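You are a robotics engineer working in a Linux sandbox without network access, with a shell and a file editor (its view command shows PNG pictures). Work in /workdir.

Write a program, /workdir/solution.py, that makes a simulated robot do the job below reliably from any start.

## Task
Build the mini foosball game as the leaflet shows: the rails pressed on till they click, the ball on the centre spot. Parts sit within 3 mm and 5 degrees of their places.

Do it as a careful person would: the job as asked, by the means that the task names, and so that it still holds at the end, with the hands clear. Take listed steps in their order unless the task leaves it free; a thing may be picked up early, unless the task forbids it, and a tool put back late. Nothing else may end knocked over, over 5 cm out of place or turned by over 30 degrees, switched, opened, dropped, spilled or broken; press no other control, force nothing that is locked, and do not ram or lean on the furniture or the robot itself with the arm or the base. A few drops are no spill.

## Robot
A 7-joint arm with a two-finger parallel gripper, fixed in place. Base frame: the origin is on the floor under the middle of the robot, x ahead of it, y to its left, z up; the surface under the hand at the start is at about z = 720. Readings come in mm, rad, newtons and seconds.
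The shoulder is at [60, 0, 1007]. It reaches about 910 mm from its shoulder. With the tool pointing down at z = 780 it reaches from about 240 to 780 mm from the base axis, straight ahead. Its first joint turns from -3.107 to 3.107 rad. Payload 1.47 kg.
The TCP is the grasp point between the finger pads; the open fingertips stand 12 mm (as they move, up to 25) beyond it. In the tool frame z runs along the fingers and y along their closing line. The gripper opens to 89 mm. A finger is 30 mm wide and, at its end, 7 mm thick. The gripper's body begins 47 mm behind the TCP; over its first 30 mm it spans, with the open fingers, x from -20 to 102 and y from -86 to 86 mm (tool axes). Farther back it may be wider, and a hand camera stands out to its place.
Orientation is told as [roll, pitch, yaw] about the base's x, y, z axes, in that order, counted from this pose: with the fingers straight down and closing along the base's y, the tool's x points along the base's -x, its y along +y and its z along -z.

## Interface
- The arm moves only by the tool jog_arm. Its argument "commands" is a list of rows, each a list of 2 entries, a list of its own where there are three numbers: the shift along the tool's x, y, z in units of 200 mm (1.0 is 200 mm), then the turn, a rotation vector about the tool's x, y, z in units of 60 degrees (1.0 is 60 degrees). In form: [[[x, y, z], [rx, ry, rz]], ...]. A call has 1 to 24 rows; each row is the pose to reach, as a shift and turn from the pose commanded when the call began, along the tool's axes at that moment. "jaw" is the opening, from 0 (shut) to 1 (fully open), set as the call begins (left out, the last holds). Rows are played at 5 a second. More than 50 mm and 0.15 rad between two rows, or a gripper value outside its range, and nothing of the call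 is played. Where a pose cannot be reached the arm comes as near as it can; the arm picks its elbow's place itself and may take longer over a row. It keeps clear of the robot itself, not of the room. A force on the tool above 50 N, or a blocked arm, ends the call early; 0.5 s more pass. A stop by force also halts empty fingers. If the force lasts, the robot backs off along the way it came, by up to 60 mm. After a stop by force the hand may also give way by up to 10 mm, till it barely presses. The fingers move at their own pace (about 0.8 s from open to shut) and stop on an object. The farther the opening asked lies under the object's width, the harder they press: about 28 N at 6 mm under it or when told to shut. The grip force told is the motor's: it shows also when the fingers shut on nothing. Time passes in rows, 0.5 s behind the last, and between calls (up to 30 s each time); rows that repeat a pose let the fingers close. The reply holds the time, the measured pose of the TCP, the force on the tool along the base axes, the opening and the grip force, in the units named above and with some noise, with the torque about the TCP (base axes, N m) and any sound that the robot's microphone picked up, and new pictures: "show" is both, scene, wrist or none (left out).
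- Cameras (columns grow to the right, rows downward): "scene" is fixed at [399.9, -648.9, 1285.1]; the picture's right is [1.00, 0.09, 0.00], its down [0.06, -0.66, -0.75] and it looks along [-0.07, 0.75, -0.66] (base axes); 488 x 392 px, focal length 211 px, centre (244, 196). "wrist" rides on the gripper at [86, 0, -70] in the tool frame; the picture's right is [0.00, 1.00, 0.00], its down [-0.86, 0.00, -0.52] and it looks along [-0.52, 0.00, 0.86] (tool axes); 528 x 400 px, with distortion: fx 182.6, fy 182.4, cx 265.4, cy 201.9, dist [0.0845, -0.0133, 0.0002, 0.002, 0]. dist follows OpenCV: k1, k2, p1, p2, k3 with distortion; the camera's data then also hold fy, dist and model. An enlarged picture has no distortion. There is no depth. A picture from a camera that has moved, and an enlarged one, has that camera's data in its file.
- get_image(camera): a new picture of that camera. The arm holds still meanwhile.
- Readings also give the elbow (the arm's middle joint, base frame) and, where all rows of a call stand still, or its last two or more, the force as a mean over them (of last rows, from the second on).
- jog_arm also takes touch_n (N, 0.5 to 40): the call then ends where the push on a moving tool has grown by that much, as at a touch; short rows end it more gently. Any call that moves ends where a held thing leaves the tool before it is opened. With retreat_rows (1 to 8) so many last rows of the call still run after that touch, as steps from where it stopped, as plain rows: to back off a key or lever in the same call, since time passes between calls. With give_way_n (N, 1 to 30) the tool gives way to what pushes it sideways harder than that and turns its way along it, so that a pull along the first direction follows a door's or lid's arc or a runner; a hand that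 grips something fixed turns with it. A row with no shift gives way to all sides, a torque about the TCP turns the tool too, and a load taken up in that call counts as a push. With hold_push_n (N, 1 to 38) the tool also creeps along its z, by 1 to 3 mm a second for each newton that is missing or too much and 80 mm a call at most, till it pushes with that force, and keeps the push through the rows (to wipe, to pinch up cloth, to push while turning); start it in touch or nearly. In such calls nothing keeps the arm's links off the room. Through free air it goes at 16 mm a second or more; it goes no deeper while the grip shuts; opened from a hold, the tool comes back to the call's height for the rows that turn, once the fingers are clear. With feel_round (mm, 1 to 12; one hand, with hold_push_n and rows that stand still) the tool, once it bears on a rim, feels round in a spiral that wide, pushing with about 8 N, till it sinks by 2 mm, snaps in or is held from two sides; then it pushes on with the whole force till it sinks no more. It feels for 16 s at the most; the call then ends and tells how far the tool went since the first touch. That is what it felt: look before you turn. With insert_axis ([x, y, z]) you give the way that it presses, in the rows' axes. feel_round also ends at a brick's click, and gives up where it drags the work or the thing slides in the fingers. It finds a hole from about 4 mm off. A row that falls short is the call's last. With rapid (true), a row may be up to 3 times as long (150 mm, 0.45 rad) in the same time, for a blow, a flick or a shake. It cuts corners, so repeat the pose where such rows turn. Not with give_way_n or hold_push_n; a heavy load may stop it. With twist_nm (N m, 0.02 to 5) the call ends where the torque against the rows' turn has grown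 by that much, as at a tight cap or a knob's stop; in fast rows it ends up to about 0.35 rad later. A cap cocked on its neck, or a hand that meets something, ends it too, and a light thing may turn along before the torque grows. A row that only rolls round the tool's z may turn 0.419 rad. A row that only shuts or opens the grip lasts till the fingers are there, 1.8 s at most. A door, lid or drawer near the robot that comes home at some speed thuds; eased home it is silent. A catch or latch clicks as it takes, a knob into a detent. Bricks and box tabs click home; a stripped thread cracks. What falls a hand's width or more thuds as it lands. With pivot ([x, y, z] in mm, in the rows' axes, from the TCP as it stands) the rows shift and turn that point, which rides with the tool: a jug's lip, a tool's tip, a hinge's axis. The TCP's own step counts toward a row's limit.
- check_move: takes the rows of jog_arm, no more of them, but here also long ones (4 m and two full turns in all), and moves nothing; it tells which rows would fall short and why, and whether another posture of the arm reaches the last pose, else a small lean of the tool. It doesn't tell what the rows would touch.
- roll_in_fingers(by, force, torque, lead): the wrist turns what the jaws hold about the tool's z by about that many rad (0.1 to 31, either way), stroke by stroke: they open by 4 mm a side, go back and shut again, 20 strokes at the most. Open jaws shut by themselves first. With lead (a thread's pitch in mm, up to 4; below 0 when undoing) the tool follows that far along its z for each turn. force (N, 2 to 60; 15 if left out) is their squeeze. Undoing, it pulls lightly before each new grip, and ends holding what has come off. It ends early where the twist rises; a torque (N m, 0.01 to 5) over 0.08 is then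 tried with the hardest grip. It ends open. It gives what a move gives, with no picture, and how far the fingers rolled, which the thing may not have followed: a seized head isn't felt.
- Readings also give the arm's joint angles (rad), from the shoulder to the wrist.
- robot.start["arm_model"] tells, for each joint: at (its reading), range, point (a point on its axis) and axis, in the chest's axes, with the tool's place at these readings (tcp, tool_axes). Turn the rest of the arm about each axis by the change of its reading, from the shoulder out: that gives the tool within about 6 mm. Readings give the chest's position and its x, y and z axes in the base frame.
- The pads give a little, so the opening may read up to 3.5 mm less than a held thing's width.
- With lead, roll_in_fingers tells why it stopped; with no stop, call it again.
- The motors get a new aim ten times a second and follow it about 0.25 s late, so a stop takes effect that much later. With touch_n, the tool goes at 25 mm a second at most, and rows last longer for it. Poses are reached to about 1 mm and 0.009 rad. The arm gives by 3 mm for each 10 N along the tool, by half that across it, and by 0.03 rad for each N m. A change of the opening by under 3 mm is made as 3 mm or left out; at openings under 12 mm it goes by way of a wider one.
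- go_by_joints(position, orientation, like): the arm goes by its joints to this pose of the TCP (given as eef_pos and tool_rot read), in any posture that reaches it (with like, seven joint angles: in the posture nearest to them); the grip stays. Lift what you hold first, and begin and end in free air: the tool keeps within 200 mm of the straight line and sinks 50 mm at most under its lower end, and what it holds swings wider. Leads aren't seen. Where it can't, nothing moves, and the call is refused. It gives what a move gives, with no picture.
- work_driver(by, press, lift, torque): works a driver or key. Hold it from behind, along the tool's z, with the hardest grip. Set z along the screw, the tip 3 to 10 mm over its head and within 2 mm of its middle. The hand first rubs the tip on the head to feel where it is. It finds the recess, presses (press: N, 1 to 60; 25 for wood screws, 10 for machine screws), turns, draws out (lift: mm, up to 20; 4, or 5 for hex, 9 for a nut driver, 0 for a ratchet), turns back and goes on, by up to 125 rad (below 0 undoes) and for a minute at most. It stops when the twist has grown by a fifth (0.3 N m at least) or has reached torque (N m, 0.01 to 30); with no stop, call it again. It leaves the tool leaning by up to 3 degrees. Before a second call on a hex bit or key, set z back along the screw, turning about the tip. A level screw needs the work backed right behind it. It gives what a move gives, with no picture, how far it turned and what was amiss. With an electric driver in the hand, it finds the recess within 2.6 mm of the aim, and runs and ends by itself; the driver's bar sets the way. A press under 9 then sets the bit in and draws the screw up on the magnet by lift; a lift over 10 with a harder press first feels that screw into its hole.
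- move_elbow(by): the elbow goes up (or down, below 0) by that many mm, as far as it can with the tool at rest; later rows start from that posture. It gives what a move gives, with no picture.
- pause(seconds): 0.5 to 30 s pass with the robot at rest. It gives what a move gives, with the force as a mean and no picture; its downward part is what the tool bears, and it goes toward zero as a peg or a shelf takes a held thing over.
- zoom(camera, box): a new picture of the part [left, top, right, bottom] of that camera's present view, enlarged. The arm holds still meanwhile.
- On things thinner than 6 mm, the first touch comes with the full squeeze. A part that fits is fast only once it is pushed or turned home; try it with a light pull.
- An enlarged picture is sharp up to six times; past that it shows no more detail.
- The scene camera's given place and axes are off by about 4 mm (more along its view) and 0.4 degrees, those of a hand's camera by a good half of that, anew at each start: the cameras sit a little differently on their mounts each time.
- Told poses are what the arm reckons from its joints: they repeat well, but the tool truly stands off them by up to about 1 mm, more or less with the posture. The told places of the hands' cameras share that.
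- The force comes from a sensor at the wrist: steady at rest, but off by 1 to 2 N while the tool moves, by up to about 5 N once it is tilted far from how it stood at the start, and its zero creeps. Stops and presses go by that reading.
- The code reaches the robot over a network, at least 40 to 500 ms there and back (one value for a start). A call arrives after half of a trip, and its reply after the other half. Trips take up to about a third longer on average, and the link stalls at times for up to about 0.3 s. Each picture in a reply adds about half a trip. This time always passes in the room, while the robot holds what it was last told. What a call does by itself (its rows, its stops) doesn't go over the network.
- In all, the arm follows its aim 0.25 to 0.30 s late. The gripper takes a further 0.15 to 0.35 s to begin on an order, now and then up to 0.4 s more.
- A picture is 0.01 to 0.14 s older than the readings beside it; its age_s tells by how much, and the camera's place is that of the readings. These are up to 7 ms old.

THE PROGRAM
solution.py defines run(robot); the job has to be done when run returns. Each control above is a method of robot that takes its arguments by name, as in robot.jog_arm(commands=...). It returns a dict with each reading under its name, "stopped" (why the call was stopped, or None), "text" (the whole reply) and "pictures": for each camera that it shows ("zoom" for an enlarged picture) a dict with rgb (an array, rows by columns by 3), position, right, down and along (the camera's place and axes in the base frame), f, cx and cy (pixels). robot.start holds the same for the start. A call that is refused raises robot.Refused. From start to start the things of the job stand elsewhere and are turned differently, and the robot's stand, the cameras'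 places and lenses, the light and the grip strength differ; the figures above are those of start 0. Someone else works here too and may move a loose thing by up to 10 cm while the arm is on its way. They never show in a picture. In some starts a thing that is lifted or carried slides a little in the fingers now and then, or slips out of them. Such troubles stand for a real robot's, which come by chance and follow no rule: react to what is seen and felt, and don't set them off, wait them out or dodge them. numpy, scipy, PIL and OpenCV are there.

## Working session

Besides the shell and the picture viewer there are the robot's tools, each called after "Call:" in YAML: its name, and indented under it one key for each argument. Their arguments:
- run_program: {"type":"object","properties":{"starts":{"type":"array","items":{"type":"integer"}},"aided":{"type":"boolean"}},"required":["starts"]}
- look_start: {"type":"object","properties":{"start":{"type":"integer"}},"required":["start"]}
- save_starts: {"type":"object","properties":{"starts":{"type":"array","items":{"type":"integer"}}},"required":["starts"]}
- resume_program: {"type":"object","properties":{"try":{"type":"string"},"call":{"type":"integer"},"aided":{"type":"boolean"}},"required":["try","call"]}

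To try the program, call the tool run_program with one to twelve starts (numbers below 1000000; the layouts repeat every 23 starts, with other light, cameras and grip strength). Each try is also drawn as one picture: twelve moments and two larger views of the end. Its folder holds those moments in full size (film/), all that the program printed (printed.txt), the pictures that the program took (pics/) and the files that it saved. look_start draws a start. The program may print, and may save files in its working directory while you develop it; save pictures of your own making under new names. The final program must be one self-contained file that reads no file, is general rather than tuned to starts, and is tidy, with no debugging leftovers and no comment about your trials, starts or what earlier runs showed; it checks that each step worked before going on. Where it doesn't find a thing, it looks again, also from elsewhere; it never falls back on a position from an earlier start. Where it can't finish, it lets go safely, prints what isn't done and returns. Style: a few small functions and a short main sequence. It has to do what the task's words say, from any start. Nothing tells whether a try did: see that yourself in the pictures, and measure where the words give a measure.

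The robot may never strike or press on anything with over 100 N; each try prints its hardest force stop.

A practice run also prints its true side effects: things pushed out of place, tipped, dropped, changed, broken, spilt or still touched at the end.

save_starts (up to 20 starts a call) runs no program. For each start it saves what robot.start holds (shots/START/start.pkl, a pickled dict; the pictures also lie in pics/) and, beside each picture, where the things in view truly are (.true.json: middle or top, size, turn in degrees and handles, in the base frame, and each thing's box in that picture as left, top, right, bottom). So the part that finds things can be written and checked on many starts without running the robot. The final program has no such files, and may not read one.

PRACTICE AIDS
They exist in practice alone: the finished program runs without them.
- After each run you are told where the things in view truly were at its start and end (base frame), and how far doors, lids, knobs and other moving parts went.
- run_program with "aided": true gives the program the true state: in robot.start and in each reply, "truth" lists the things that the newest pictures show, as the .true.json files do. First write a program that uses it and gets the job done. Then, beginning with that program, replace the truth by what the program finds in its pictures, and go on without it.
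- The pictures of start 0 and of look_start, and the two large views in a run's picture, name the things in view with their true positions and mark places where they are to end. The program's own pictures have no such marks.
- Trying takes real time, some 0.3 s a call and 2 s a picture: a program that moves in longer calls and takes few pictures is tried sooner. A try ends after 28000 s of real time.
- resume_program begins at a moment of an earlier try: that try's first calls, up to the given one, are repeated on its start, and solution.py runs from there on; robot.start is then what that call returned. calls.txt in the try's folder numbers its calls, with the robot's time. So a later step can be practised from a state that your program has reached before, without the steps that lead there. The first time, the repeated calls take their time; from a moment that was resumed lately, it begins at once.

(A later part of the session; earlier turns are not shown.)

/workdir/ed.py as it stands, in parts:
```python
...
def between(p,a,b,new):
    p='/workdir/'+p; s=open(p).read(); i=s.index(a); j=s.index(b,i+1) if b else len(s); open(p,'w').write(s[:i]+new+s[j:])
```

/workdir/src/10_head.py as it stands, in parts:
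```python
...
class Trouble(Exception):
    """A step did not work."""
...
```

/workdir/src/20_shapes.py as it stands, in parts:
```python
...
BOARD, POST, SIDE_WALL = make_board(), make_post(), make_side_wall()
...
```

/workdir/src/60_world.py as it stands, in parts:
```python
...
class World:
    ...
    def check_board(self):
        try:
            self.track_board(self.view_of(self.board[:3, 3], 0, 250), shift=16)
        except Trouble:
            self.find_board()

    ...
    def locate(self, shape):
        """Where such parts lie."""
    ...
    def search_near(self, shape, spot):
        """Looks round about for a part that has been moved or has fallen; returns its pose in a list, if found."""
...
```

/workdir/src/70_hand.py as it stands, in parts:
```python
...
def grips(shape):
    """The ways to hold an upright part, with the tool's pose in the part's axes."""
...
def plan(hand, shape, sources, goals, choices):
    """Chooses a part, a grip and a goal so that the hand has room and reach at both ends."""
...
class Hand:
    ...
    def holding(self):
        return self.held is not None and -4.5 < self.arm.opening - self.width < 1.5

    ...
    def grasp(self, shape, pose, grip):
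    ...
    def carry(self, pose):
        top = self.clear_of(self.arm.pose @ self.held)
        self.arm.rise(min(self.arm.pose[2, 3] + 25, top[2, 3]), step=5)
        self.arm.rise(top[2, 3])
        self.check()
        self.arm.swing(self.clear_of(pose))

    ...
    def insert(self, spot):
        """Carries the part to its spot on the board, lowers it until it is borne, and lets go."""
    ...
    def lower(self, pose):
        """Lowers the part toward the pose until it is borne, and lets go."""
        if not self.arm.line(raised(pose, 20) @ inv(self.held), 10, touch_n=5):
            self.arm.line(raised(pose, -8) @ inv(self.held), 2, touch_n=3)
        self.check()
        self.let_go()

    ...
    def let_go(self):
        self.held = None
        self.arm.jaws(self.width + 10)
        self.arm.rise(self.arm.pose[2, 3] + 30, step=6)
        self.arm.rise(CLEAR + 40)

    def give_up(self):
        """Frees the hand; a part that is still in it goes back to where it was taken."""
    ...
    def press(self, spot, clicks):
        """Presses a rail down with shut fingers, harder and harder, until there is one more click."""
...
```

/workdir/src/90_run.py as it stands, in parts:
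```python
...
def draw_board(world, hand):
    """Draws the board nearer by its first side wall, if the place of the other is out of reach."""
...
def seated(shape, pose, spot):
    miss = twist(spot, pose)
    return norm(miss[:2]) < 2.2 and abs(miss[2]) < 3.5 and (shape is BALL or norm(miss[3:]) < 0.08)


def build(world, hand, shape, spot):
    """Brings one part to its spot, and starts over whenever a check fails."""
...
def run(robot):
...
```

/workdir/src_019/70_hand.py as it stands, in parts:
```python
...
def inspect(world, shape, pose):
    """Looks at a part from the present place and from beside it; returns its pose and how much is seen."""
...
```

```bash
cd /workdir && cat src/70_hand.py src/90_run.py dbg/log.py
```

```text
# ---------------------------------------------------------------- choosing a grip

Grip = namedtuple("Grip", "tool width dislike")


def grips(shape):
    """The ways to hold an upright part, with the tool's pose in the part's axes."""
    leans = 0.18 * np.arange(-4, 5)
    for (rank, (x, z)), flip, lean in product(enumerate(shape.holds), shape.flips, leans):
        pad = (x, 0, z + 10 * np.cos(lean) + 15.5 * abs(np.sin(lean)))
        tool = frame(pad, (0, lean, 0)) @ turned(flip) @ DOWN @ frame((0, 0, 10 - fingertip(shape.width)))
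        yield Grip(tool, shape.width, 0.7 * rank + 10 * lean ** 2)


def strain(arm, tool, opening, points):
    """How awkward a tool pose is: near the arm's limits, or with the hand near the table or these points."""
    boxes, local = hand_boxes(opening), put(inv(tool), points)
    lowest = put(tool, vertices(boxes[:2]))[..., 2].min() - TABLE
    room = distance(local[norm(local, axis=1) < 190], boxes).min(initial=lowest - 10)
    spare = min(arm.spare_reach(tool), arm.spare_reach(raised(tool, 100)) + 10)
    shortfalls = np.array([(35 - spare) / 12, -spare, (abs(arm.polar(tool)[3]) - 2.4) / 0.2, 5 - room])
    return np.sum(np.maximum(shortfalls, 0) ** 2)


def obstacles(world):
    """Points on all known things, and on the leaflet's stand behind the board."""
    behind = lattice(spaced(-330, 330, 12), [0], spaced(0, 270, 12))
    behind[:, 1] = 120 + 0.45 * behind[:, 2]
    return np.vstack([put(world.bench(), behind), *(put(pose, shape.edges[:, :3]) for shape, pose in world.things())])


def plan(hand, shape, sources, goals, choices):
    """Chooses a part, a grip and a goal so that the hand has room and reach at both ends."""
    points, plans = obstacles(hand.world), []
    for grip in choices:
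        placing = [strain(hand.arm, goal @ grip.tool, grip.width + 12, points) for goal in goals]
        for pose in (source @ twin for source in sources for twin in shape.twins):
            tool = pose @ grip.tool
            cost = grip.dislike + min(placing) + strain(hand.arm, tool, grip.width + 12, points)
            cost += 20 * sum(norm(twist(tool, other) / (15, 15, 15, 0.3, 0.3, 0.3)) < 1 for other in hand.missed)
            plans.append((cost, pose, grip, goals[np.argmin(placing)]))
    cost, *best = min(plans, key=lambda entry: entry[0])
    if cost > 150:
        raise Trouble("it is out of reach")
    return best


# ---------------------------------------------------------------- taking and placing

class Hand:
    """Handles one part at a time. self.held is its pose in the tool frame, self.home where it was taken."""

    def __init__(self, world):
        self.world, self.arm, self.camera = world, world.arm, world.camera
        self.shape, self.held, self.home, self.width, self.missed = None, None, None, 0, []

    def holding(self):
        return self.held is not None and -4.5 < self.arm.opening - self.width < 1.5

    def check(self):
        if not self.holding():
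            raise Trouble("it is not in the fingers")

    def approach(self, shape, pose, grip):
        """Comes down over a part, measuring it twice on the way; returns its pose."""
        for height, shift in ((CLEAR + 50, 7), (put(pose, shape.corners)[:, 2].max() + 45, 3)):
            tool = pose @ grip.tool
            hover = raised(tool, height - tool[2, 3])
            if shift > 3:
                self.arm.travel(hover, height, jaw=(grip.width + 12) / FULL_OPENING)
            elif self.arm.line(hover, touch_n=5):
                raise Trouble("the hand met something")
            rating, seen = measure(shape, pose, self.camera.study(shape, pose, 400), shift, self.world.solids())
            if rating < 0.06:
                raise Trouble("it is not where it was")
            pose = min((seen @ twin for twin in shape.twins), key=lambda other: norm(twist(pose, other)[3:]))
        return pose

    def grasp(self, shape, pose, grip):
        self.world.forget(shape, pose)
        self.shape, self.width = shape, grip.width
        self.home = self.approach(shape, pose, grip)
        tool = self.home @ grip.tool
        self.missed.append(tool)
        heights = np.linspace(self.arm.pose[2, 3] - tool[2, 3], 0, 14)
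        if self.arm.follow([raised(tool, height) for height in heights], touch_n=5):
            raise Trouble("the fingers met something")
        self.arm.jaws(max(0, grip.width - 9))
        self.held = inv(grip.tool)
        self.check()
        self.missed.pop()

    def clear_of(self, pose):
        """The tool pose that has the part over this pose, high enough to pass over everything."""
        tool = pose @ inv(self.held)
        lowest = min(put(pose, self.shape.corners)[:, 2].min(), put(tool, vertices(hand_boxes(self.width)))[..., 2].min())
        return raised(tool, CLEAR - lowest)

    def carry(self, pose):
        top = self.clear_of(self.arm.pose @ self.held)
        self.arm.rise(min(self.arm.pose[2, 3] + 25, top[2, 3]), step=5)
        self.arm.rise(top[2, 3])
        self.check()
        self.arm.swing(self.clear_of(pose))

    def measure(self):
        """Finds the part's pose in the fingers from close views; it may have slid on the pads."""
        for _ in range(3):
            self.check()
            tool, before = self.arm.pose, self.held
            views = self.camera.study(self.shape, tool @ before)
            fits = [fit(self.shape, tool @ raised(before, sunk), views, (slide, 0.5, slide, 0.001, turn, 0.001),
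                        tool @ frame((0, 0, 15))) for sunk, slide, turn in ((0, 3, 0.03), (3, 8, 0.1), (14, 10, 0.1))]
            pose, support = max(fits, key=lambda result: result[1])
            self.held = inv(tool) @ pose
            if support > 0.3 and apart(self.shape, before, self.held) < 5:
                return
        raise Trouble("it is not seen in the fingers")

    def over(self, pose, above, along=0, dip=0):
        """The tool pose that has the part above the pose, shifted along itself and with one end dipped."""
        return pose @ frame((along, 0, above), (0, dip / self.shape.corners[-1, 0], 0)) @ inv(self.held)

    def enter(self, seat):
        """Leads the part into its guides; between two posts one end goes first. Tells whether it went freely."""
        stops = [(7, -1.3, 4.5), (-0.5, -1.3, 4.5), (-0.5, 1.3, 4.5), (-5, 1.3, 0), (-7, 0, 0)]
        stops = np.array(stops if self.shape.between_posts else [(2.5, 0, 0), (-8, 0, 0)]) + (self.shape.entry, 0, 0)
        path = [row for one, other in zip(stops, stops[1:]) for row in np.linspace(one, other, 6)[1:]]
        self.arm.settle(self.over(seat, *stops[0]), self.held)
        torque = np.array(self.arm.reply["wrist_torque"])
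        touched = self.arm.follow([self.over(seat, *row) for row in path], touch_n=4)
        return not touched and abs((self.arm.reply["wrist_torque"] - torque) @ self.arm.pose[:3, 1]) < 0.2

    def insert(self, spot):
        """Carries the part to its spot on the board, lowers it until it is borne, and lets go."""
        arm, world, entry = self.arm, self.world, self.shape.entry
        self.carry(world.board @ spot)
        for _ in range(5):
            self.measure()
            arm.line(self.over(world.board @ spot, entry + 8), 8, touch_n=5)
            world.track_board(self.camera.look(), [(self.shape.boxes, arm.pose @ self.held)])
            self.measure()
            seat = world.board @ spot
            if self.enter(seat):
                arm.line(self.over(seat, -0.5), 4, touch_n=6)
            elif self.shape is POST and arm.pose[2, 3] < self.over(seat, entry + 1.5)[2, 3]:
                arm.follow([arm.pose] * 2, hold_push_n=8, feel_round=2, insert_axis=list(-arm.pose[2, :3]))
            self.check()
            if arm.pose[2, 3] - self.over(seat, 0)[2, 3] < 4:
                return self.let_go()
            arm.line(self.over(seat, entry + 20), 10)
        raise Trouble("it does not go in")

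    def lower(self, pose):
        """Lowers the part toward the pose until it is borne, and lets go."""
        if not self.arm.line(raised(pose, 20) @ inv(self.held), 10, touch_n=5):
            self.arm.line(raised(pose, -8) @ inv(self.held), 2, touch_n=3)
        self.check()
        self.let_go()

    def move(self, shape, pose, goals, choices):
        """Sets a loose part down elsewhere."""
        pose, grip, goal = plan(self, shape, [pose], goals, choices)
        self.grasp(shape, pose, grip)
        self.carry(goal)
        self.measure()
        self.lower(goal)
        self.world.loose.append((shape, goal))

    def let_go(self):
        self.held = None
        self.arm.jaws(self.width + 10)
        self.arm.rise(self.arm.pose[2, 3] + 30, step=6)
        self.arm.rise(CLEAR + 40)

    def give_up(self):
        """Frees the hand; a part that is still in it goes back to where it was taken."""
        with suppress(Trouble):
            if self.holding():
                self.carry(self.home)
                self.lower(self.home)
        with suppress(Trouble):
            self.let_go()

    def press(self, spot, clicks):
        """Presses a rail down with shut fingers, harder and harder, until there is one more click."""
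        arm = self.arm
        for along in (0, 50, -50):
            if arm.clicks > clicks:
                return
            top = self.world.board @ spot @ frame((along, 0, 16 + fingertip(0)))
            tool = min((top @ turned(flip) @ DOWN for flip in (0, PI)),
                       key=lambda pose: strain(arm, pose, 0, np.zeros((0, 3))) + norm(twist(arm.pose, pose)[3:]))
            arm.travel(raised(tool, 25), CLEAR + 30, jaw=0)
            arm.line(raised(tool, -5), 3, touch_n=4)
            with suppress(Trouble):
                while arm.clicks == clicks and arm.reply["force"][2] < 44 and abs(arm.pose[2, 3] - tool[2, 3]) < 5:
                    arm.follow([frame(np.multiply(arm.reply["force"], (0.15, 0.15, 0)) - 2.5 * UP) @ arm.pose])
            arm.line(raised(tool, 60), 10)
        if arm.clicks == clicks:
            raise Trouble("it does not click")


# ---------------------------------------------------------------- the job

REACH = 695.0


def draw_board(world, hand):
    """Draws the board nearer by its first side wall, if the place of the other is out of reach."""
    out = put(world.bench(), (0, 87, 0))[:2] - world.arm.shoulder[:2]
    if norm(out) < REACH + 10:
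        return
    shift = frame((*(out * (REACH / norm(out) - 1)), 0))
    for shape, pose in world.loose:
        if distance(put(inv(shift @ world.board) @ pose, shape.filling), BOARD.boxes).min() < 12:
            hand.move(shape, pose, [shift @ pose @ twin for twin in shape.twins], grips(shape))
    wall = world.board @ world.built[-1][1]
    choices = [grip for grip in grips(SIDE_WALL) if abs(grip.tool[0, 3]) < 20]
    pose, grip, _ = plan(hand, SIDE_WALL, [wall], [shift @ wall @ twin for twin in SIDE_WALL.twins], choices)
    world.arm.travel(raised(pose @ grip.tool, 60), CLEAR + 50, jaw=(grip.width + 12) / FULL_OPENING)
    if world.arm.line(pose @ grip.tool, 5, touch_n=5):
        raise Trouble("the fingers met something")
    world.arm.jaws(0)
    before = world.arm.pose
    world.arm.line(shift @ before, 4, touch_n=30)
    world.board = frame((*(world.arm.pose - before)[:2, 3], 0)) @ world.board
    hand.let_go()
    world.check_board()


def seated(shape, pose, spot):
    miss = twist(spot, pose)
    return norm(miss[:2]) < 2.2 and abs(miss[2]) < 3.5 and (shape is BALL or norm(miss[3:]) < 0.08)


def build(world, hand, shape, spot):
    """Brings one part to its spot, and starts over whenever a check fails."""
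    found, reason = [], "it does not sit right"
    for _ in range(8):
        sources = found or world.locate(shape)
        try:
            if shape is SIDE_WALL and world.built[-1][0] is SIDE_WALL:
                draw_board(world, hand)
            goals = [world.board @ spot @ twin for twin in shape.twins]
            pose, grip, goal = plan(hand, shape, sources, goals, grips(shape))
            hand.grasp(shape, pose, grip)
            hand.insert(inv(world.board) @ goal)
            pose = world.inspect(shape, spot)
            if seated(shape, pose, spot):
                return world.built.append((shape, spot))
            found = [world.board @ pose]
        except Trouble as trouble:
            reason = trouble
            hand.give_up()
            found = world.search_near(hand.shape or shape, world.arm.pose[:3, 3])
            found = found if hand.shape is shape else []
            world.check_board()
    raise Trouble(reason)


def run(robot):
    world = World(robot)
    hand, done = Hand(world), 0
    try:
        world.arm.straighten()
        world.find_board()
        world.calibrate()
        for shape, spot in world.steps():
            clicks = world.arm.clicks
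            build(world, hand, shape, spot)
            if shape in (LONG_RAIL, SHORT_RAIL):
                hand.press(spot, clicks)
            done += 1
    except Trouble as trouble:
        print(f"Stopped: {trouble}. Not done: {', '.join(shape.name for shape, _ in STEPS[done:])}.")
        hand.give_up()
    with suppress(Trouble):
        world.arm.rise(CLEAR + 120)


# ======== debugging hooks
import time as _time, pickle as _pickle, traceback as _tb, re as _re
_L=open('log.txt','w'); _F=open('fits.pkl','wb'); _S=dict(t=0,n=0,truth=[],views=0)
def LOG(*a): print(f"[{_S['n']} {_S['t']:.0f}]",*a,file=_L,flush=True)
def _f(v,n=1): return '('+' '.join(f'{x:.{n}f}' for x in np.ravel(v))+')'
def _tw(a,b): t=twist(a,b); return _f(t[:3],2)+_f(np.degrees(t[3:]),2)
class _Robot:
    def __init__(s,r):
        s.r=r; s.start=r.start; s.Refused=r.Refused
    def __getattr__(s,k):
        def call(**kw):
            r=getattr(s.r,k)(**kw); _S['n']+=1; _S['t']=r.get('t',_S['t'])
            if r.get('truth'): _S['truth']=r['truth']
            if r.get('pictures'): _S['views']+=1
            if k not in('zoom','get_image','check_move'):
                o={a:(round(b,2) if isinstance(b,float) else b) for a,b in kw.items() if a not in('commands','insert_axis','position','orientation','like')}
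                extra=[l for l in r['text'].split('\n') if not _re.match(r'(t|eef_pos|tool_rot|force|wrist_torque|gripper_width|finger_force|joint angles|elbow|chest position|chest axes|joints allow[^:]*|mean force):',l) and l.strip()]
                LOG('  .',k,len(kw.get('commands',())),o or '',_f(r['eef_pos']),_f(np.degrees(r['tool_rot'])),'F',_f(r['force']),'T',_f(r['wrist_torque'],2),'w',r['gripper_width'],'J3/7',_f(np.array(r['joint angles'])[[2,6]],2),' | '.join(extra).replace('the force on the tool changed by as much as was asked; the commanded pose now lies on the row\'s line, as far along as the tool got','TOUCH')[:400])
            return r
        return call
def _wrap(name,after,owner=None):
    g=globals(); f=getattr(owner,name) if owner else g[name]
    def w(*a,**k):
        try: r=f(*a,**k)
        except Trouble as e: LOG('TROUBLE in',name,e); raise
        after(r,*a,**k); return r
    if owner: setattr(owner,name,w)
    else: g[name]=w
_depth=[0]
def _draw(view,shape,pose):
    im=view.rgb.clip(0,255).astype('u1')
    P=put(pose,shape.outline(put(inv(pose),view.pose[:3,3]))[:,:3]); P=P[view.sees(P)]
    for u,v in view.pixels(P): im[int(round(v)):,int(round(u)):][:2,:2]=(255,0,255)
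    return im
def _fit_after(r,shape,pose,views,spread,axes=None,others=()):
    if len(views)<=4:
        _pickle.dump(dict(n=_S['n'],k=[v.k for v in views],shape=shape.name,pose=pose,got=r,spread=spread,axes=axes,others=others,views=[(v.focal,v.centre,v.pose,v.hand,v.opening) for v in views]),_F); _F.flush()
        if r[1]>=_S.get(('best',_S['n']),0):
            A=pose if axes is None else axes
            LOG('  fit',shape.name,len(views),_tw(A,r[0]@inv(pose)@A),round(r[1],2))
            _S[('best',_S['n'])]=r[1]; cv2.imwrite(f"v{_S['n']:04d}.jpg",np.hstack([_draw(v,shape,r[0]) for v in views])[...,::-1],[1,92])
_V=[]
_wrap('__init__',lambda r,v,*a: (setattr(v,'k',_S['views']),_V.append(v),_V.__setitem__(slice(0,max(0,len(_V)-8)),[None]*max(0,len(_V)-8))),View)
_wrap('fit',_fit_after)
_wrap('measure',lambda r,shape,pose,views,*a,**k: len(views)<=4 and LOG(' measure',shape.name,round(r[0],2),_f(r[1][:3,3])))
_wrap('plan',lambda r,h,shape,*a,**k: LOG('PLAN',shape.name,_f(r[0][:3,3]),'grip',_f(r[1].tool[:3,3]),'lean',round(float(np.degrees(np.arccos(min(1,-(r[0]@r[1].tool)[2,2]))))),round(float(np.degrees(np.arccos(min(1,-(r[2]@r[1].tool)[2,2]))))),'spin',round(h.arm.polar(r[0]@r[1].tool)[3],2),round(h.arm.polar(r[2]@r[1].tool)[3],2)))
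_wrap('survey',lambda r,w: LOG('SURVEY missing',[s.name for s in SEARCH_ORDER if sum(k is s for k,_ in STEPS)>sum(k is s for k,_ in w.things())]),World)
_wrap('find',lambda r,s,*a: LOG('FIND',s.shape.name,[(round(float(a),2),_f(p[:3,3],0),round(float(np.degrees(np.arccos(min(1,p[2,2])))))) for a,p in s.debug[:len(r)+2]]),Search)
_wrap('calibrate',lambda r,w: LOG('CAL',_f(w.camera.mount[:3,3],2),_f(Rotation.from_matrix(w.camera.mount[:3,:3]).as_rotvec(),5),_f(w.board[:3,3])),World)
_wrap('inspect',lambda r,w,shape,spot: LOG('INSPECT',shape.name,_tw(spot,r),round(_S.get(('best',_S['n']),0),2),'' if seated(shape,r,spot) else 'NOT SEATED'),World)
for _n in ('grasp','insert','move','press'): _wrap(_n,lambda r,h,*a,_n=_n,**k: LOG(_n.upper(),h.shape.name,'done'),Hand)
_near=World.search_near
def _search_near(w,shape,spot):
    i=len(_V); r=_near(w,shape,spot)
    _pickle.dump(dict(shape=shape.name,spot=spot,things=[(s.name,p) for s,p in w.things()[:len(w.things())-len(r)]],found=r,truth=_S['truth'],views=[(v.rgb.astype('u1'),v.focal,v.centre,v.pose,v.hand,v.opening,v.k) for v in _V[i:]]),open(f"near{_S['n']:04d}.pkl",'wb')); return r
World.search_near=_search_near
_run=run
def run(robot):
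    t0=_time.process_time()
    try: _run(_Robot(robot))
    except Exception: LOG(_tb.format_exc()); print(_tb.format_exc().strip().split('\n')[-1])
    LOG('END cpu',round(_time.process_time()-t0),'views',_S['views'])
```

```bash
cd /workdir && cat ed.py build.sh lg.sh sm.sh tr.sh && cat > /tmp/e1.py <<'EOF'
import sys; sys.path.insert(0,'/workdir')
from ed import *
between('src/90_run.py','def build(','def run(','''def build(world, hand, shape, spot):
    """Brings one part to its spot, and starts over whenever a check fails."""
    found, reason = [], "it does not sit right"
    for _ in range(8):
        sources, hand.shape = found or world.locate(shape), shape
        try:
            if shape is SIDE_WALL and world.built[-1][0] is SIDE_WALL:
                draw_board(world, hand)
            goals = [world.board @ spot @ twin for twin in shape.twins]
            pose, grip, goal = plan(hand, shape, sources, goals, grips(shape))
            hand.grasp(shape, pose, grip)
            hand.insert(inv(world.board) @ goal)
            pose = world.inspect(shape, spot)
            if seated(shape, pose, spot):
                return world.built.append((shape, spot))
            found = [world.board @ pose]
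        except Trouble as trouble:
            reason, last_seen = trouble, hand.give_up()
            world.check_board()
            found = world.search_near(hand.shape, last_seen)
            found = found if hand.shape is shape else []
    raise Trouble(reason)


''')
between('src/70_hand.py','    def give_up(','    def press(','''    def give_up(self):
        """Frees the hand; a part that is still in it goes back to where it was taken. Tells where to look for it."""
        spot = self.arm.pose[:3, 3]
        with suppress(Trouble):
            if self.holding():
                self.carry(self.home)
                spot = self.home[:3, 3]
                self.lower(self.home)
        with suppress(Trouble):
            self.let_go()
        return spot

''')
EOF
python3 /tmp/e1.py; grep -n "def build" -A3 src/90_run.py; ./build.sh dbg/log.py; python3 -c "import solution"
```

```text
def sub(p,a,b):
    p='/workdir/'+p; s=open(p).read(); assert s.count(a)==1,(p,a,s.count(a)); open(p,'w').write(s.replace(a,b))
def between(p,a,b,new):
    p='/workdir/'+p; s=open(p).read(); i=s.index(a); j=s.index(b,i+1) if b else len(s); open(p,'w').write(s[:i]+new+s[j:])
#!/bin/bash
cd /workdir; cat src/[0-9]*.py "$@" > solution.py; python3 -m py_compile solution.py
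#!/bin/bash
# lg.sh run from to : the log's calls in that range
awk -F'[][ ]' -v a=$2 -v b=$3 '$2>=a && $2<=b' /workdir/runs/$1/log.txt | sed 's/ J3.7 ([^)]*)//; s/jog_arm //; s/  */ /g' | cut -c1-${4:-190}
#!/bin/bash
# sm.sh runs... : troubles, sounds and ends
for r in "$@"; do echo "== $r"; grep -E 'TROUBLE|heard|SURVEY|END|Error|Refused|left the tool' /workdir/runs/$r/log.txt | sed -E 's/\. jog_arm.* (heard|stopped)/\1/; s/  */ /g' | cut -c1-140; done
#!/bin/bash
for r in "$@"; do grep -E 'PLAN|stopped|feel|fit board' runs/$r/log.txt | awk -F'[][ ]' '$2>45' | sed -E 's/.*PLAN ([a-z0-9 -]*) [0-9.]+ \(.*/|\1:/; s/.*feel.*/feel/; s/.*fit board.*/b/; s/.*jog_arm ([0-9]+) .*stopped in row ([0-9]+).*/\2of\1/' | tr '\n' ' '; echo; done
34:def build(world, hand, shape, spot):
35-    """Brings one part to its spot, and starts over whenever a check fails."""
36-    found, reason = [], "it does not sit right"
37-    for _ in range(8):
```

Call:
run_program:
  starts: [26]

```text
start 26: the program ran to its end; ended at 1068 s after 656 calls; force stops 0; side effects: none; picture: runs/022_start26/film.png
truly, at the start (base frame, mm): game board middle [521.0, 94.0, 732.0], turned -88.0 degrees; corner post middle [283.0, 276.0, 762.0], turned 151.0 degrees; corner post middle [319.0, 226.0, 762.0], turned 119.0 degrees; corner post middle [304.0, 41.0, 762.0], turned -153.0 degrees; corner post middle [311.0, -35.0, 762.0], turned 127.0 degrees; side wall middle [506.0, -124.0, 754.0], turned 3.0 degrees; red goal wall middle [377.0, 13.0, 750.0], turned -87.0 degrees; side wall middle [509.0, -168.0, 754.0], turned 3.0 degrees; blue goal wall middle [374.0, 200.0, 750.0], turned -86.0 degrees; red two-player rod middle [474.0, 379.0, 758.0], turned -90.0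 degrees; blue three-player rod middle [517.0, 433.0, 758.0], turned 90.0 degrees; red three-player rod middle [473.0, 487.0, 758.0], turned -90.0 degrees; blue two-player rod middle [517.0, 325.0, 758.0], turned 90.0 degrees; small ball middle [357.0, 561.0, 734.0], turned -107.0 degrees; long rail middle [415.0, -219.0, 728.0], turned 1.0 degrees; short rail middle [378.0, -300.0, 728.0], turned 179.0 degrees
truly, at the end (base frame, mm): game board middle [521.0, 94.0, 732.0], turned -88.0 degrees; corner post middle [439.0, -55.0, 770.0], turned -88.0 degrees; corner post middle [613.0, -50.0, 770.0], turned -178.0 degrees; corner post middle [604.0, 244.0, 770.0], turned 2.0 degrees; corner post middle [429.0, 238.0, 770.0], turned 92.0 degrees; red goal wall middle [517.0, 252.0, 774.0], turned 2.0 degrees; side wall middle [608.0, 97.0, 774.0], turned -88.0 degrees; blue goal wall middle [525.0, -63.0, 774.0], turned -178.0 degrees; red two-player rod middle [496.0, 199.0, 776.0], turned -88.0 degrees; blue three-player rod middle [542.0, 130.0, 776.0], turned 92.0 degrees; red three-player rod middle [501.0, 59.0, 776.0], turned -88.0 degrees; blue two-player rod middle [546.0, -10.0, 776.0], turned 92.0 degrees; small ball middle [521.0, 94.0, 753.0], turned -81.0 degrees; long rail middle [608.0, 97.0, 804.0], turned -88.0 degrees; short rail middle [517.0, 241.0, 804.0], turned -178.0 degrees; long rail middle [434.0, 92.0, 804.0], turned -88.0 degrees
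```

View /workdir/runs/022_start26/film.png

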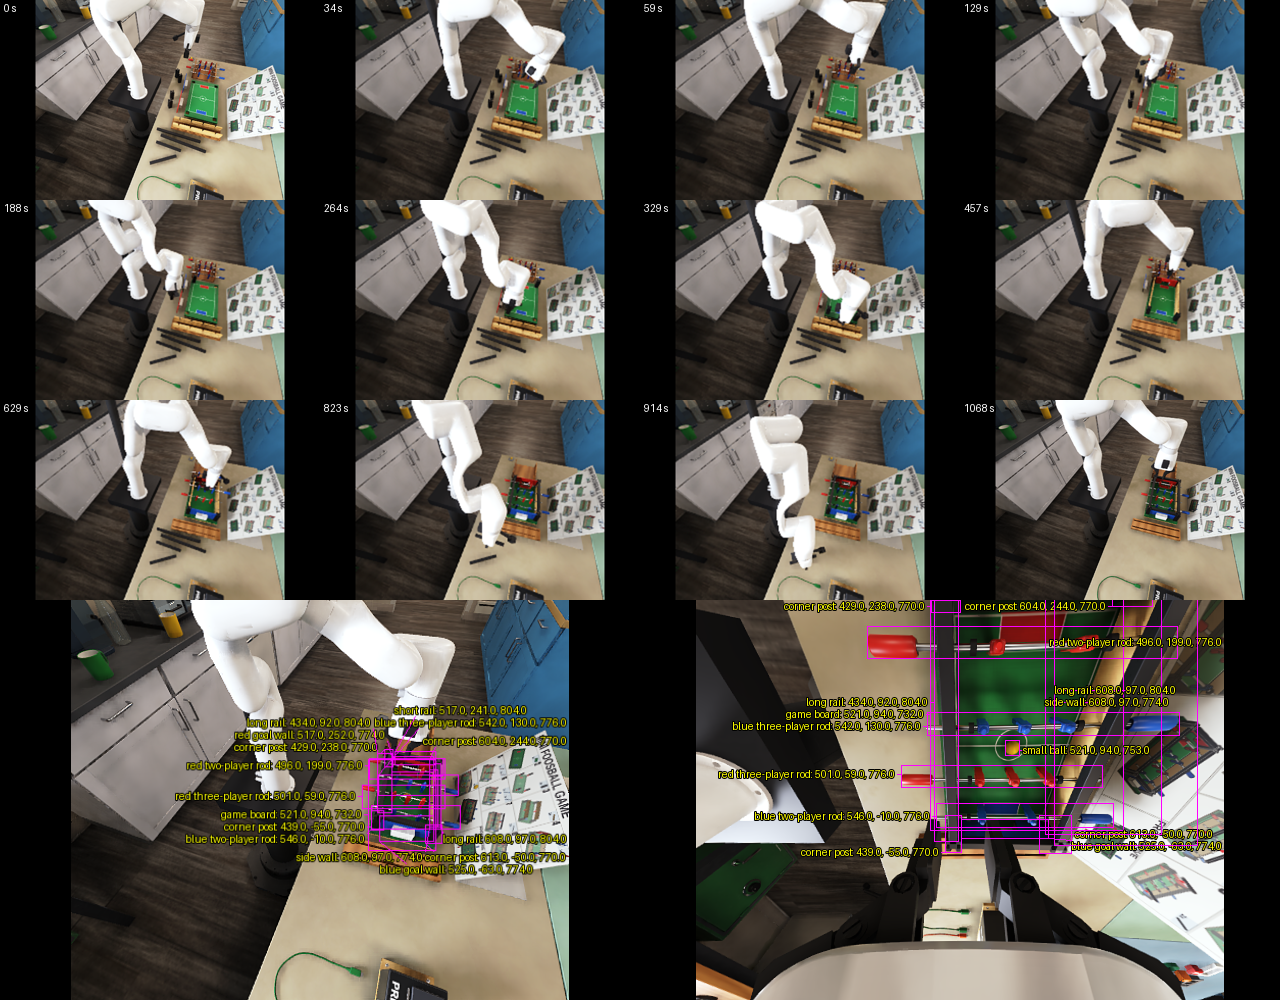

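```bash
cd /workdir; cat runs/022_start26/printed.txt; grep -E 'INSPECT|TROUBLE|FIND|SURVEY|CAL|END|heard|feel|go_by' runs/022_start26/log.txt | sed -E 's/\. jog_arm.* (heard|stopped)/\1/; s/  */ /g' | cut -c1-200
```

```text
[1 1] . go_by_joints 0 (334.9 262.7 976.5) (0.0 -0.1 0.1) F (0.0 0.0 0.0) T (0.00 0.00 0.00) w 88.9 J3/7 (-0.17 -2.33) 
[5 11] FIND board [(0.49, '(523 93 744)', 0), (0.48, '(523 94 744)', 0), (0.04, '(441 319 744)', 0)]
[18 43] CAL (85.93 -0.60 -72.68) (-0.42582 -0.42729 1.52979) (521.3 94.6 743.7)
[30 64] . go_by_joints 0 (498.8 -48.6 1008.2) (0.0 -0.1 173.4) F (-0.1 0.1 0.5) T (-0.03 -0.02 0.01) w 88.9 J3/7 (-0.01 0.01) 
[49 94] FIND side wall [(0.38, '(507 -124 724)', 0), (0.31, '(510 -168 724)', 0), (0.09, '(438 -128 724)', 0), (0.09, '(508 -146 724)', 0)]
[49 94] FIND red goal wall [(0.5, '(368 12 720)', 0), (0.5, '(368 12 720)', 0), (0.06, '(420 485 720)', 0)]
[49 94] FIND blue goal wall [(0.42, '(363 199 720)', 0), (0.42, '(363 199 720)', 0), (0.02, '(566 436 720)', 0)]
[49 94] FIND red 3-player rod [(0.52, '(494 488 769)', 0), (0.25, '(495 380 769)', 0), (0.11, '(221 489 768)', 1)]
[49 94] FIND blue 3-player rod [(0.47, '(495 434 769)', 0), (0.2, '(503 325 768)', 1), (0.14, '(769 325 768)', 1)]
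[49 94] FIND red 2-player rod [(0.55, '(495 380 769)', 0), (0.15, '(224 402 762)', 3), (0.1, '(396 253 761)', 7)]
[49 94] FIND blue 2-player rod [(0.55, '(496 326 769)', 0), (0.17, '(769 321 761)', 3), (0.06, '(537 808 768)', 2)]
[49 94] FIND long rail [(0.36, '(452 -257 720)', 0), (0.35, '(416 -219 720)', 0), (0.13, '(460 -218 720)', 0), (0.08, '(415 -241 720)', 0)]
[49 94] FIND short rail [(0.45, '(380 -300 720)', 0), (0.42, '(373 -376 720)', 0), (0.1, '(401 -350 720)', 0), (0.07, '(555 -100 720)', 0)]
[49 94] FIND corner post [(0.43, '(312 -36 720)', 0), (0.41, '(304 40 720)', 0), (0.38, '(283 276 720)', 0), (0.37, '(319 226 720)', 0), (0.09, '(644 -454 720)', 0), (0.02, '(116 612 720)', 0)]
[49 94] FIND ball [(0.36, '(355 561 731)', 0), (0.0, '(805 177 754)', 0), (0.0, '(806 139 754)', 0)]
[49 94] SURVEY missing []
[71 165] stopped in row 2: it sank and bears again, or is held from two sides; the commanded pose is now the measured one
[78 171] INSPECT corner post (-0.12 -0.21 0.46)(0.02 0.15 -0.04) 0.85 
[108 222] INSPECT corner post (-0.48 -0.03 0.54)(-0.01 0.08 -0.01) 0.86 
[132 266] stopped in row 2: it sank and bears again, or is held from two sides; the commanded pose is now the measured one
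[139 273] INSPECT corner post (-0.28 0.02 0.34)(-0.05 -0.08 -0.04) 0.92 
[161 312] stopped in row 2: it sank and bears again, or is held from two sides; the commanded pose is now the measured one
[168 319] INSPECT corner post (-0.32 -0.02 0.32)(-0.00 -0.01 -0.06) 0.96 
[198 366] INSPECT side wall (0.51 -0.18 0.01)(-0.05 0.06 0.13) 0.94 
[228 413] INSPECT side wall (0.77 0.35 0.43)(-0.07 -0.08 -0.03) 0.95 
[259 460] INSPECT red goal wall (0.64 -0.18 0.63)(0.26 0.06 0.16) 0.94 
[290 508] INSPECT blue goal wall (-0.09 -0.11 0.40)(0.20 -0.06 0.12) 0.95 
[321 552] INSPECT red 2-player rod (0.52 0.37 0.74)(0.34 0.09 -0.05) 0.95 
[353 600] INSPECT red 3-player rod (-0.23 -0.45 0.74)(-0.02 0.03 0.06) 0.94 
[383 644] INSPECT blue 3-player rod (0.34 0.18 0.71)(0.03 -0.17 0.03) 0.94 
[411 683] INSPECT blue 2-player rod (0.04 0.27 0.39)(-0.03 0.05 -0.07) 0.83 
[445 730] INSPECT long rail (-0.62 -0.40 0.74)(-0.91 0.05 0.03) 0.91 
[454 741] heard: snap
[488 789] INSPECT long rail (-0.54 0.69 0.85)(1.75 0.00 0.11) 0.91 
[498 801] heard: snap
[531 853] INSPECT short rail (2.72 0.47 7.94)(2.62 -5.87 0.24) 0.94 NOT SEATED
[557 884] INSPECT short rail (0.34 0.71 1.29)(2.43 -0.01 0.05) 0.94 
[564 894] heard: snap
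[594 944] INSPECT short rail (1.15 0.21 1.41)(0.79 0.17 -0.11) 0.93 
[603 954] heard: snap
[609 974] TROUBLE in grasp it is not where it was
[627 1012] FIND ball [(0.41, '(357 561 731)', 0), (0.04, '(351 551 754)', 0), (-0.0, '(595 281 754)', 0)]
[655 1066] INSPECT ball (-0.03 0.07 -0.33)(-0.02 0.00 0.00) 0.92 
[656 1068] END cpu 88 views 217
```

```bash
cd /workdir && ls -la --time-style=full-iso runs/022_start26 | head -12; ls -la --time-style=full-iso solution.py; ./lg.sh 022_start26 499 557; ./lg.sh 022_start26 603 612
```

```text
total 13960
drwxr-xr-x  4 agent agent    4096 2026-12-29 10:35:52.060947454 +0000 .
drwxr-xr-x 39 agent agent    4096 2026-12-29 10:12:11.012895516 +0000 ..
-rw-r--r--  1 agent agent   12359 1970-01-01 00:00:00.000000000 +0000 calls.txt
drwxr-xr-x  2 agent agent    4096 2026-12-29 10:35:52.008947452 +0000 film
-rw-r--r--  1 agent agent 1568902 1970-01-01 00:00:00.000000000 +0000 film.png
-rw-r--r--  1 agent agent 1429673 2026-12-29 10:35:22.392946369 +0000 fits.pkl
-rw-r--r--  1 agent agent   79327 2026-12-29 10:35:23.835607135 +0000 log.txt
-rw-r--r--  1 agent agent 3165641 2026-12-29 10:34:23.014288980 +0000 near0627.pkl
drwxr-xr-x  2 agent agent   20480 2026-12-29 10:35:22.169815784 +0000 pics
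-rw-r--r--  1 agent agent       0 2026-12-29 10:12:11.293807487 +0000 printed.txt
-rw-r--r--  1 agent agent   62392 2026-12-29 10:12:11.018656893 +0000 solution.py
-rw-r--r-- 1 agent agent 62392 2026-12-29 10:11:29.213782405 +0000 solution.py
[499 803] . 6 (603.4 97.8 879.6) (0.9 0.0 92.2) F (-0.4 0.3 0.6) T (-0.05 -0.08 -0.01) w 0.0 
[499 803] PRESS long rail done
[499 803] PLAN short rail (380.2 -300.1 720.0) grip (0.0 0.0 28.0) lean 0 0 spin 0.74 -0.45
[500 809] . 24 {'jaw': 0.29} (385.0 -290.6 882.0) (-0.2 -0.2 176.7) F (-0.3 0.4 0.7) T (-0.05 -0.06 -0.01) w 26.1 
[501 810] . 2 {'jaw': 0.29} (380.9 -300.5 882.2) (0.3 0.0 179.4) F (-0.3 0.4 0.7) T (-0.06 -0.06 0.00) w 26.1 
[502 810] fit short rail 1 (-1.68 0.40 0.00)(0.00 0.00 -0.03) 0.64
[502 810] measure short rail 0.43 (378.6 -299.7 720.0)
[503 815] . 5 {'touch_n': 5} (378.3 -299.1 780.6) (0.0 0.3 179.0) F (-0.5 0.4 0.7) T (-0.06 -0.08 0.00) w 26.1 
[504 815] fit short rail 1 (-0.12 0.36 0.00)(0.00 0.00 0.02) 0.7
[504 815] measure short rail 0.45 (378.4 -299.3 720.0)
[505 818] . 14 {'touch_n': 5} (378.6 -299.4 748.0) (0.2 -0.1 179.5) F (-0.4 0.4 1.0) T (-0.06 -0.08 0.00) w 26.1 
[506 820] . 3 {'jaw': 0.06} (378.5 -299.4 748.0) (0.2 -0.1 179.5) F (-0.4 0.3 1.0) T (-0.05 -0.08 0.00) w 14.0 
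[506 820] GRASP short rail done
[507 822] . 5 (379.1 -299.7 773.2) (-0.2 -0.2 179.4) F (-0.4 0.4 0.5) T (-0.07 -0.07 0.00) w 14.0 
[508 824] . 4 (378.5 -299.8 859.9) (-0.2 -0.2 179.4) F (-0.2 0.2 0.4) T (-0.03 -0.05 -0.01) w 14.0 
[509 829] . 24 (525.0 175.6 858.5) (0.0 0.1 -178.2) F (-0.2 0.3 0.5) T (-0.05 -0.04 0.00) w 14.0 
[510 830] . 5 (515.3 241.2 860.2) (-0.1 0.1 -178.2) F (-0.4 0.4 0.4) T (-0.05 -0.07 -0.01) w 14.0 
[512 830] fit short rail 2 (-0.59 0.07 4.02)(-0.00 1.23 -0.02) 0.64
[512 830] fit short rail 2 (-2.01 -0.07 4.05)(-0.00 -4.17 0.00) 0.73
[514 830] fit short rail 2 (-0.03 0.03 0.31)(-0.00 -0.23 0.01) 0.72
[514 830] fit short rail 2 (-0.00 0.65 -2.91)(0.00 -0.08 -0.02) 0.75
[515 832] . 1 {'touch_n': 5} (515.8 242.0 854.7) (0.0 4.0 -177.6) F (-0.5 0.4 0.5) T (-0.07 -0.08 -0.02) w 14.0 
[516 832] fit board 1 (-0.22 1.26 0.17)(0.00 0.00 0.05) 0.95
[518 832] fit short rail 2 (0.09 0.00 -0.27)(0.00 -0.28 -0.02) 0.72
[518 832] fit short rail 2 (0.76 -0.31 -2.61)(0.00 -3.63 -0.01) 0.78
[519 835] . 5 {'touch_n': 4} (516.9 241.9 854.1) (0.1 4.4 -177.9) F (-0.4 0.3 0.5) T (-0.05 -0.07 -0.01) w 14.0 
[520 836] . 5 {'touch_n': 4} (516.2 241.4 854.2) (0.2 4.2 -178.1) F (-0.3 0.5 0.5) T (-0.06 -0.06 -0.01) w 14.0 
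[521 838] . 5 {'touch_n': 4} (516.3 242.6 853.8) (0.0 4.7 -178.1) F (-0.2 0.3 0.3) T (-0.05 -0.05 -0.01) w 14.0 
[522 840] . 5 {'touch_n': 4} (516.4 241.9 853.3) (0.1 4.0 -177.9) F (-0.4 0.1 0.5) T (-0.03 -0.07 -0.01) w 14.0 
[523 845] . 20 {'touch_n': 4} (516.0 242.0 840.1) (0.0 8.2 -177.7) F (-0.3 0.3 0.5) T (-0.04 -0.06 -0.02) w 14.0 
[524 846] . 3 {'touch_n': 6} (515.7 242.1 834.3) (0.0 8.3 -177.7) F (-0.3 0.1 0.5) T (-0.02 -0.05 -0.02) w 14.0 stopped in row 3: TOUCH
[525 848] . 3 {'jaw': 0.27} (515.8 242.1 834.3) (0.1 7.8 -177.7) F (-0.4 0.3 0.6) T (-0.04 -0.06 -0.03) w 24.6 
[526 850] . 6 (515.9 241.4 864.3) (0.1 7.8 -177.7) F (-0.3 0.3 0.5) T (-0.04 -0.06 -0.03) w 24.6 
[527 851] . 1 (515.6 241.4 871.3) (0.1 7.8 -177.7) F (-0.5 0.4 0.5) T (-0.06 -0.08 -0.02) w 24.6 
[527 851] INSERT short rail done
[528 852] . 1 (515.8 241.4 871.3) (0.1 7.8 -177.7) F (-0.4 0.4 0.5) T (-0.05 -0.06 -0.02) w 24.6 
[529 852] fit board 1 (0.07 -0.06 -0.17)(0.00 0.00 0.02) 0.95
[530 853] . 3 (517.8 171.8 872.3) (0.0 7.8 -177.7) F (-0.6 0.5 0.2) T (-0.08 -0.09 -0.02) w 24.6 
[531 853] fit board 1 (-0.44 -0.39 0.31)(0.00 0.00 0.02) 0.94
[531 853] INSPECT short rail (2.72 0.47 7.94)(2.62 -5.87 0.24) 0.94 NOT SEATED
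[531 853] PLAN short rail (518.7 242.5 803.6) grip (0.0 0.0 28.0) lean 6 0 spin -0.45 -0.45
[532 854] . 1 (518.0 171.6 881.5) (0.1 7.8 -177.7) F (-0.3 0.3 0.7) T (-0.04 -0.05 -0.02) w 24.6 
[533 857] . 7 {'jaw': 0.29} (516.4 241.4 882.3) (-2.7 6.1 -178.0) F (-0.4 0.4 0.6) T (-0.06 -0.06 -0.02) w 24.6 
[534 857] fit short rail 1 (0.77 -0.17 0.00)(-0.00 -0.00 -0.12) 0.77
[534 857] measure short rail 0.14 (519.5 242.4 803.6)
[535 858] . 1 {'touch_n': 5} (516.6 240.9 872.2) (-2.7 6.1 -178.0) F (-0.5 0.5 0.9) T (-0.08 -0.08 -0.02) w 24.6 
[536 858] fit short rail 1 (-0.22 -0.25 -0.00)(0.00 -0.00 0.05) 0.77
[536 858] measure short rail 0.15 (519.2 242.1 803.6)
[537 862] . 14 {'touch_n': 5} (516.0 240.7 831.1) (-2.6 5.5 -177.5) F (-0.5 0.4 0.6) T (-0.06 -0.07 -0.02) w 24.6 
[538 863] . 3 {'jaw': 0.06} (516.0 240.7 831.1) (-2.6 5.5 -177.5) F (-0.5 0.5 0.8) T (-0.06 -0.07 -0.03) w 14.0 
[538 863] GRASP short rail done
[539 865] . 5 (516.0 240.7 856.8) (-2.6 5.6 -177.5) F (-0.4 0.5 0.3) T (-0.08 -0.07 -0.02) w 14.0 
[540 866] . 1 (515.9 240.5 867.4) (-2.6 5.6 -177.5) F (-0.5 0.6 0.4) T (-0.09 -0.09 -0.02) w 14.0 
[541 867] . 5 (516.2 242.0 859.9) (-0.3 0.0 -177.8) F (-0.5 0.4 0.5) T (-0.07 -0.09 0.00) w 14.0 
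[543 867] fit short rail 2 (-0.02 0.33 0.29)(-0.00 1.39 -0.03) 0.67
[543 867] fit short rail 2 (0.06 0.33 -2.98)(-0.00 0.57 -0.02) 0.76
[544 869] . 2 {'touch_n': 5} (516.1 242.2 846.9) (0.4 -0.5 -178.0) F (-0.3 0.3 0.6) T (-0.05 -0.07 0.00) w 14.0 
[545 869] fit board 1 (0.62 0.10 -0.47)(0.00 0.00 -0.02) 0.95
[547 869] fit short rail 2 (0.01 0.05 -0.84)(-0.00 0.70 -0.01) 0.82
[547 869] fit short rail 2 (-0.02 0.05 -3.88)(-0.00 0.73 -0.01) 0.82
[548 871] . 5 {'touch_n': 4} (516.9 241.4 845.6) (-0.2 -4.8 -177.9) F (-0.5 0.5 0.6) T (-0.08 -0.10 0.01) w 14.0 
[549 876] . 20 {'touch_n': 4} (515.6 242.7 830.7) (0.0 -1.2 -178.0) F (-0.4 0.5 0.4) T (-0.07 -0.07 0.01) w 14.0 
[550 877] . 3 {'touch_n': 6} (517.0 242.0 824.5) (0.1 -1.1 -178.0) F (-1.3 0.4 3.6) T (-0.07 -0.24 -0.01) w 14.0 
[551 879] . 3 {'jaw': 0.27} (516.9 241.9 824.6) (0.1 -1.0 -178.0) F (-0.4 0.4 0.9) T (-0.07 -0.07 0.00) w 24.6 
[552 881] . 6 (517.3 241.5 852.6) (0.2 -1.4 -178.0) F (-0.3 0.4 0.6) T (-0.07 -0.06 0.00) w 24.6 
[553 882] . 1 (516.4 240.9 871.4) (0.3 -1.5 -178.1) F (-0.5 0.4 0.6) T (-0.07 -0.08 0.00) w 24.6 
[553 882] INSERT short rail done
[554 883] . 1 (516.8 241.1 871.4) (0.3 -1.5 -178.1) F (-0.4 0.4 0.6) T (-0.07 -0.07 0.00) w 24.6 
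[555 883] fit board 1 (-0.01 0.02 -0.04)(0.00 0.00 -0.08) 0.94
[556 884] . 3 (519.6 170.9 871.9) (0.2 -1.4 -178.0) F (-0.2 0.7 0.9) T (-0.11 -0.04 0.00) w 24.6 
[557 884] fit board 1 (-0.09 0.06 0.26)(0.00 0.00 0.16) 0.94
[557 884] INSPECT short rail (0.34 0.71 1.29)(2.43 -0.01 0.05) 0.94 
[603 954] . 1 (525.9 -52.2 835.9) (0.0 0.3 -178.0) F (-7.5 0.7 26.2) T (-0.08 0.34 0.01) w 0.0 heard: snap
[604 956] . 7 (523.0 -51.6 882.4) (0.1 -0.2 -178.1) F (-0.6 0.3 0.4) T (-0.06 -0.09 0.00) w 0.0 
[604 956] PRESS short rail done
[604 956] PLAN ball (355.4 561.1 731.0) grip (0.0 0.0 21.5) lean 0 0 spin 2.32 1.4
[605 964] . 24 {'jaw': 0.36} (438.7 260.4 882.5) (-0.1 0.2 -62.7) F (-0.5 0.4 0.7) T (-0.06 -0.10 0.00) w 32.0 
[606 969] . 19 {'jaw': 0.36} (356.7 561.1 881.6) (0.0 -0.3 15.0) F (-0.5 0.3 0.7) T (-0.06 -0.09 0.00) w 32.0 
[607 969] fit ball 1 (2.21 0.06 0.00)(0.00 0.00 1.60) 0.85
[607 969] measure ball 0.58 (357.5 561.7 731.0)
[608 974] . 4 {'touch_n': 5} (357.5 561.1 782.9) (0.0 0.3 16.5) F (-0.4 0.4 0.8) T (-0.07 -0.08 0.00) w 32.0 
[609 974] fit ball 1 (0.47 0.15 0.00)(0.00 0.00 -4.65) 0.68
[609 974] measure ball 0.0 (357.9 562.0 731.0)
[609 974] TROUBLE in grasp it is not where it was
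[610 975] . 3 {'jaw': 0.34} (357.4 561.0 782.6) (0.0 0.3 17.0) F (-0.3 0.5 0.9) T (-0.08 -0.07 0.00) w 28.9 
[611 977] . 6 (357.3 560.8 812.9) (0.0 0.3 17.0) F (-0.6 0.3 0.7) T (-0.06 -0.10 0.00) w 28.9 
[612 978] . 3 (357.8 561.1 871.8) (0.0 0.3 17.0) F (-0.5 0.3 0.2) T (-0.06 -0.09 0.00) w 28.9 
```

```bash
cd /workdir && ls runs/022_start26/*.jpg | head -3; ls runs/022_start26/pics | head -8; python3 - <<'EOF'
import os,glob,numpy as np
f=sorted(glob.glob('/workdir/runs/022_start26/v*.jpg'))
t=np.array([os.path.getmtime(x) for x in f]); n=np.array([int(x[-8:-4]) for x in f])
print([(int(a),int(b)) for a,b in zip(n[::8],(t-t[0])[::8])])
f=sorted(glob.glob('/workdir/runs/019_start30/v*.jpg'))
t=np.array([os.path.getmtime(x) for x in f]); n=np.array([int(x[-8:-4]) for x in f])
print([(int(a),int(b)) for a,b in zip(n[::8],(t-t[0])[::8])])
EOF
cat tmp/rf.py; cat tmp/mont.py; uptime
```

```text
runs/022_start26/v0005.jpg
runs/022_start26/v0008.jpg
runs/022_start26/v0011.jpg
000_scene.json
000_scene.png
000_wrist.json
000_wrist.png
002_scene.json
002_scene.png
006_zoom.json
006_zoom.png
[(5, 0), (61, 156), (94, 226), (126, 292), (166, 377), (198, 439), (231, 505), (264, 569), (303, 646), (337, 706), (372, 770), (409, 843), (443, 907), (486, 1006), (529, 1102), (557, 1152), (607, 1281), (653, 1377)]
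[(5, 0), (60, 205), (92, 269), (137, 387), (176, 470), (210, 531), (254, 642), (294, 733), (328, 797), (372, 880), (407, 952), (456, 1128), (499, 1254), (539, 1362)]
from ds import *
import os
def fits(run):
    out=[]; f=open(f'/workdir/runs/{run}/fits.pkl','rb')
    while True:
        try: out.append(pickle.load(f))
        except EOFError: return out
def views_of(run,e):
    files=sorted(p for p in glob.glob(f'/workdir/runs/{run}/pics/*.png') if not os.path.basename(p).startswith('000'))
    vs=[]
    for k,(f,c,pose,hand,op) in zip(e['k'],e['views']):
        rgb=cv2.imread(files[k-1])[...,::-1].copy()
        vs.append(View(dict(rgb=rgb,f=f,cx=c[0]+.5,cy=c[1]+.5),pose,hand,op))
    return vs
SH={s.name:s for s in [BOARD,*SEARCH_ORDER]}
def F(v,n=2): return '('+' '.join(f'{x:.{n}f}' for x in np.ravel(v))+')'
def TW(a,b): t=twist(a,b); return F(t[:3])+F(np.degrees(t[3:]))
def pics(run,a,b,opening=89):
    """views of a run's zoom pictures with call numbers a..b"""
    log=open(f'/workdir/runs/{run}/log.txt').read()
    m=re.search(r'CAL \(([^)]*)\) \(([^)]*)\)',log); mount=frame(*[[float(x) for x in g.split()] for g in m.groups()])
    import json
    first=json.load(open(f'/workdir/runs/{run}/pics/000_wrist.json'))
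    told=frame((86,0,-70))@camera_pose(dict(position=(0,0,0),right=(0,1,0),down=(-0.857,0,-0.515),along=(-0.515,0,0.857)))
    out=[]
    for p in sorted(glob.glob(f'/workdir/runs/{run}/pics/*_zoom.png')):
        k=int(os.path.basename(p).split('_')[0])
        if a<=k<=b:
            j=json.load(open(p[:-3]+'json')); j['rgb']=cv2.imread(p)[...,::-1].copy()
            hand=camera_pose(j)@inv(told); v=View(j,hand@mount,hand,opening); v.k=k; out.append(v)
    return out
import sys
from PIL import Image
def mont(files,out,cols,scale=1):
    ims=[Image.open(f).convert('RGB') for f in files]
    w=max(i.width for i in ims);h=max(i.height for i in ims)
    rows=(len(ims)+cols-1)//cols
    M=Image.new('RGB',(int(w*scale)*cols,int(h*scale)*rows))
    for k,i in enumerate(ims):
        M.paste(i.resize((int(i.width*scale),int(i.height*scale)),Image.LANCZOS),((k%cols)*int(w*scale),(k//cols)*int(h*scale)))
    M.save(out)
if __name__=='__main__':
    mont(sys.argv[4:],sys.argv[1],int(sys.argv[2]),float(sys.argv[3]))
 10:38:06 up  5:37,  0 users,  load average: 0.02, 0.01, 0.27
```

```bash
cd /workdir/runs/022_start26 && python3 ../../tmp/mont.py /tmp/m.png 1 1.2 v0512.jpg v0518.jpg v0543.jpg
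```

```text
(no output)
```

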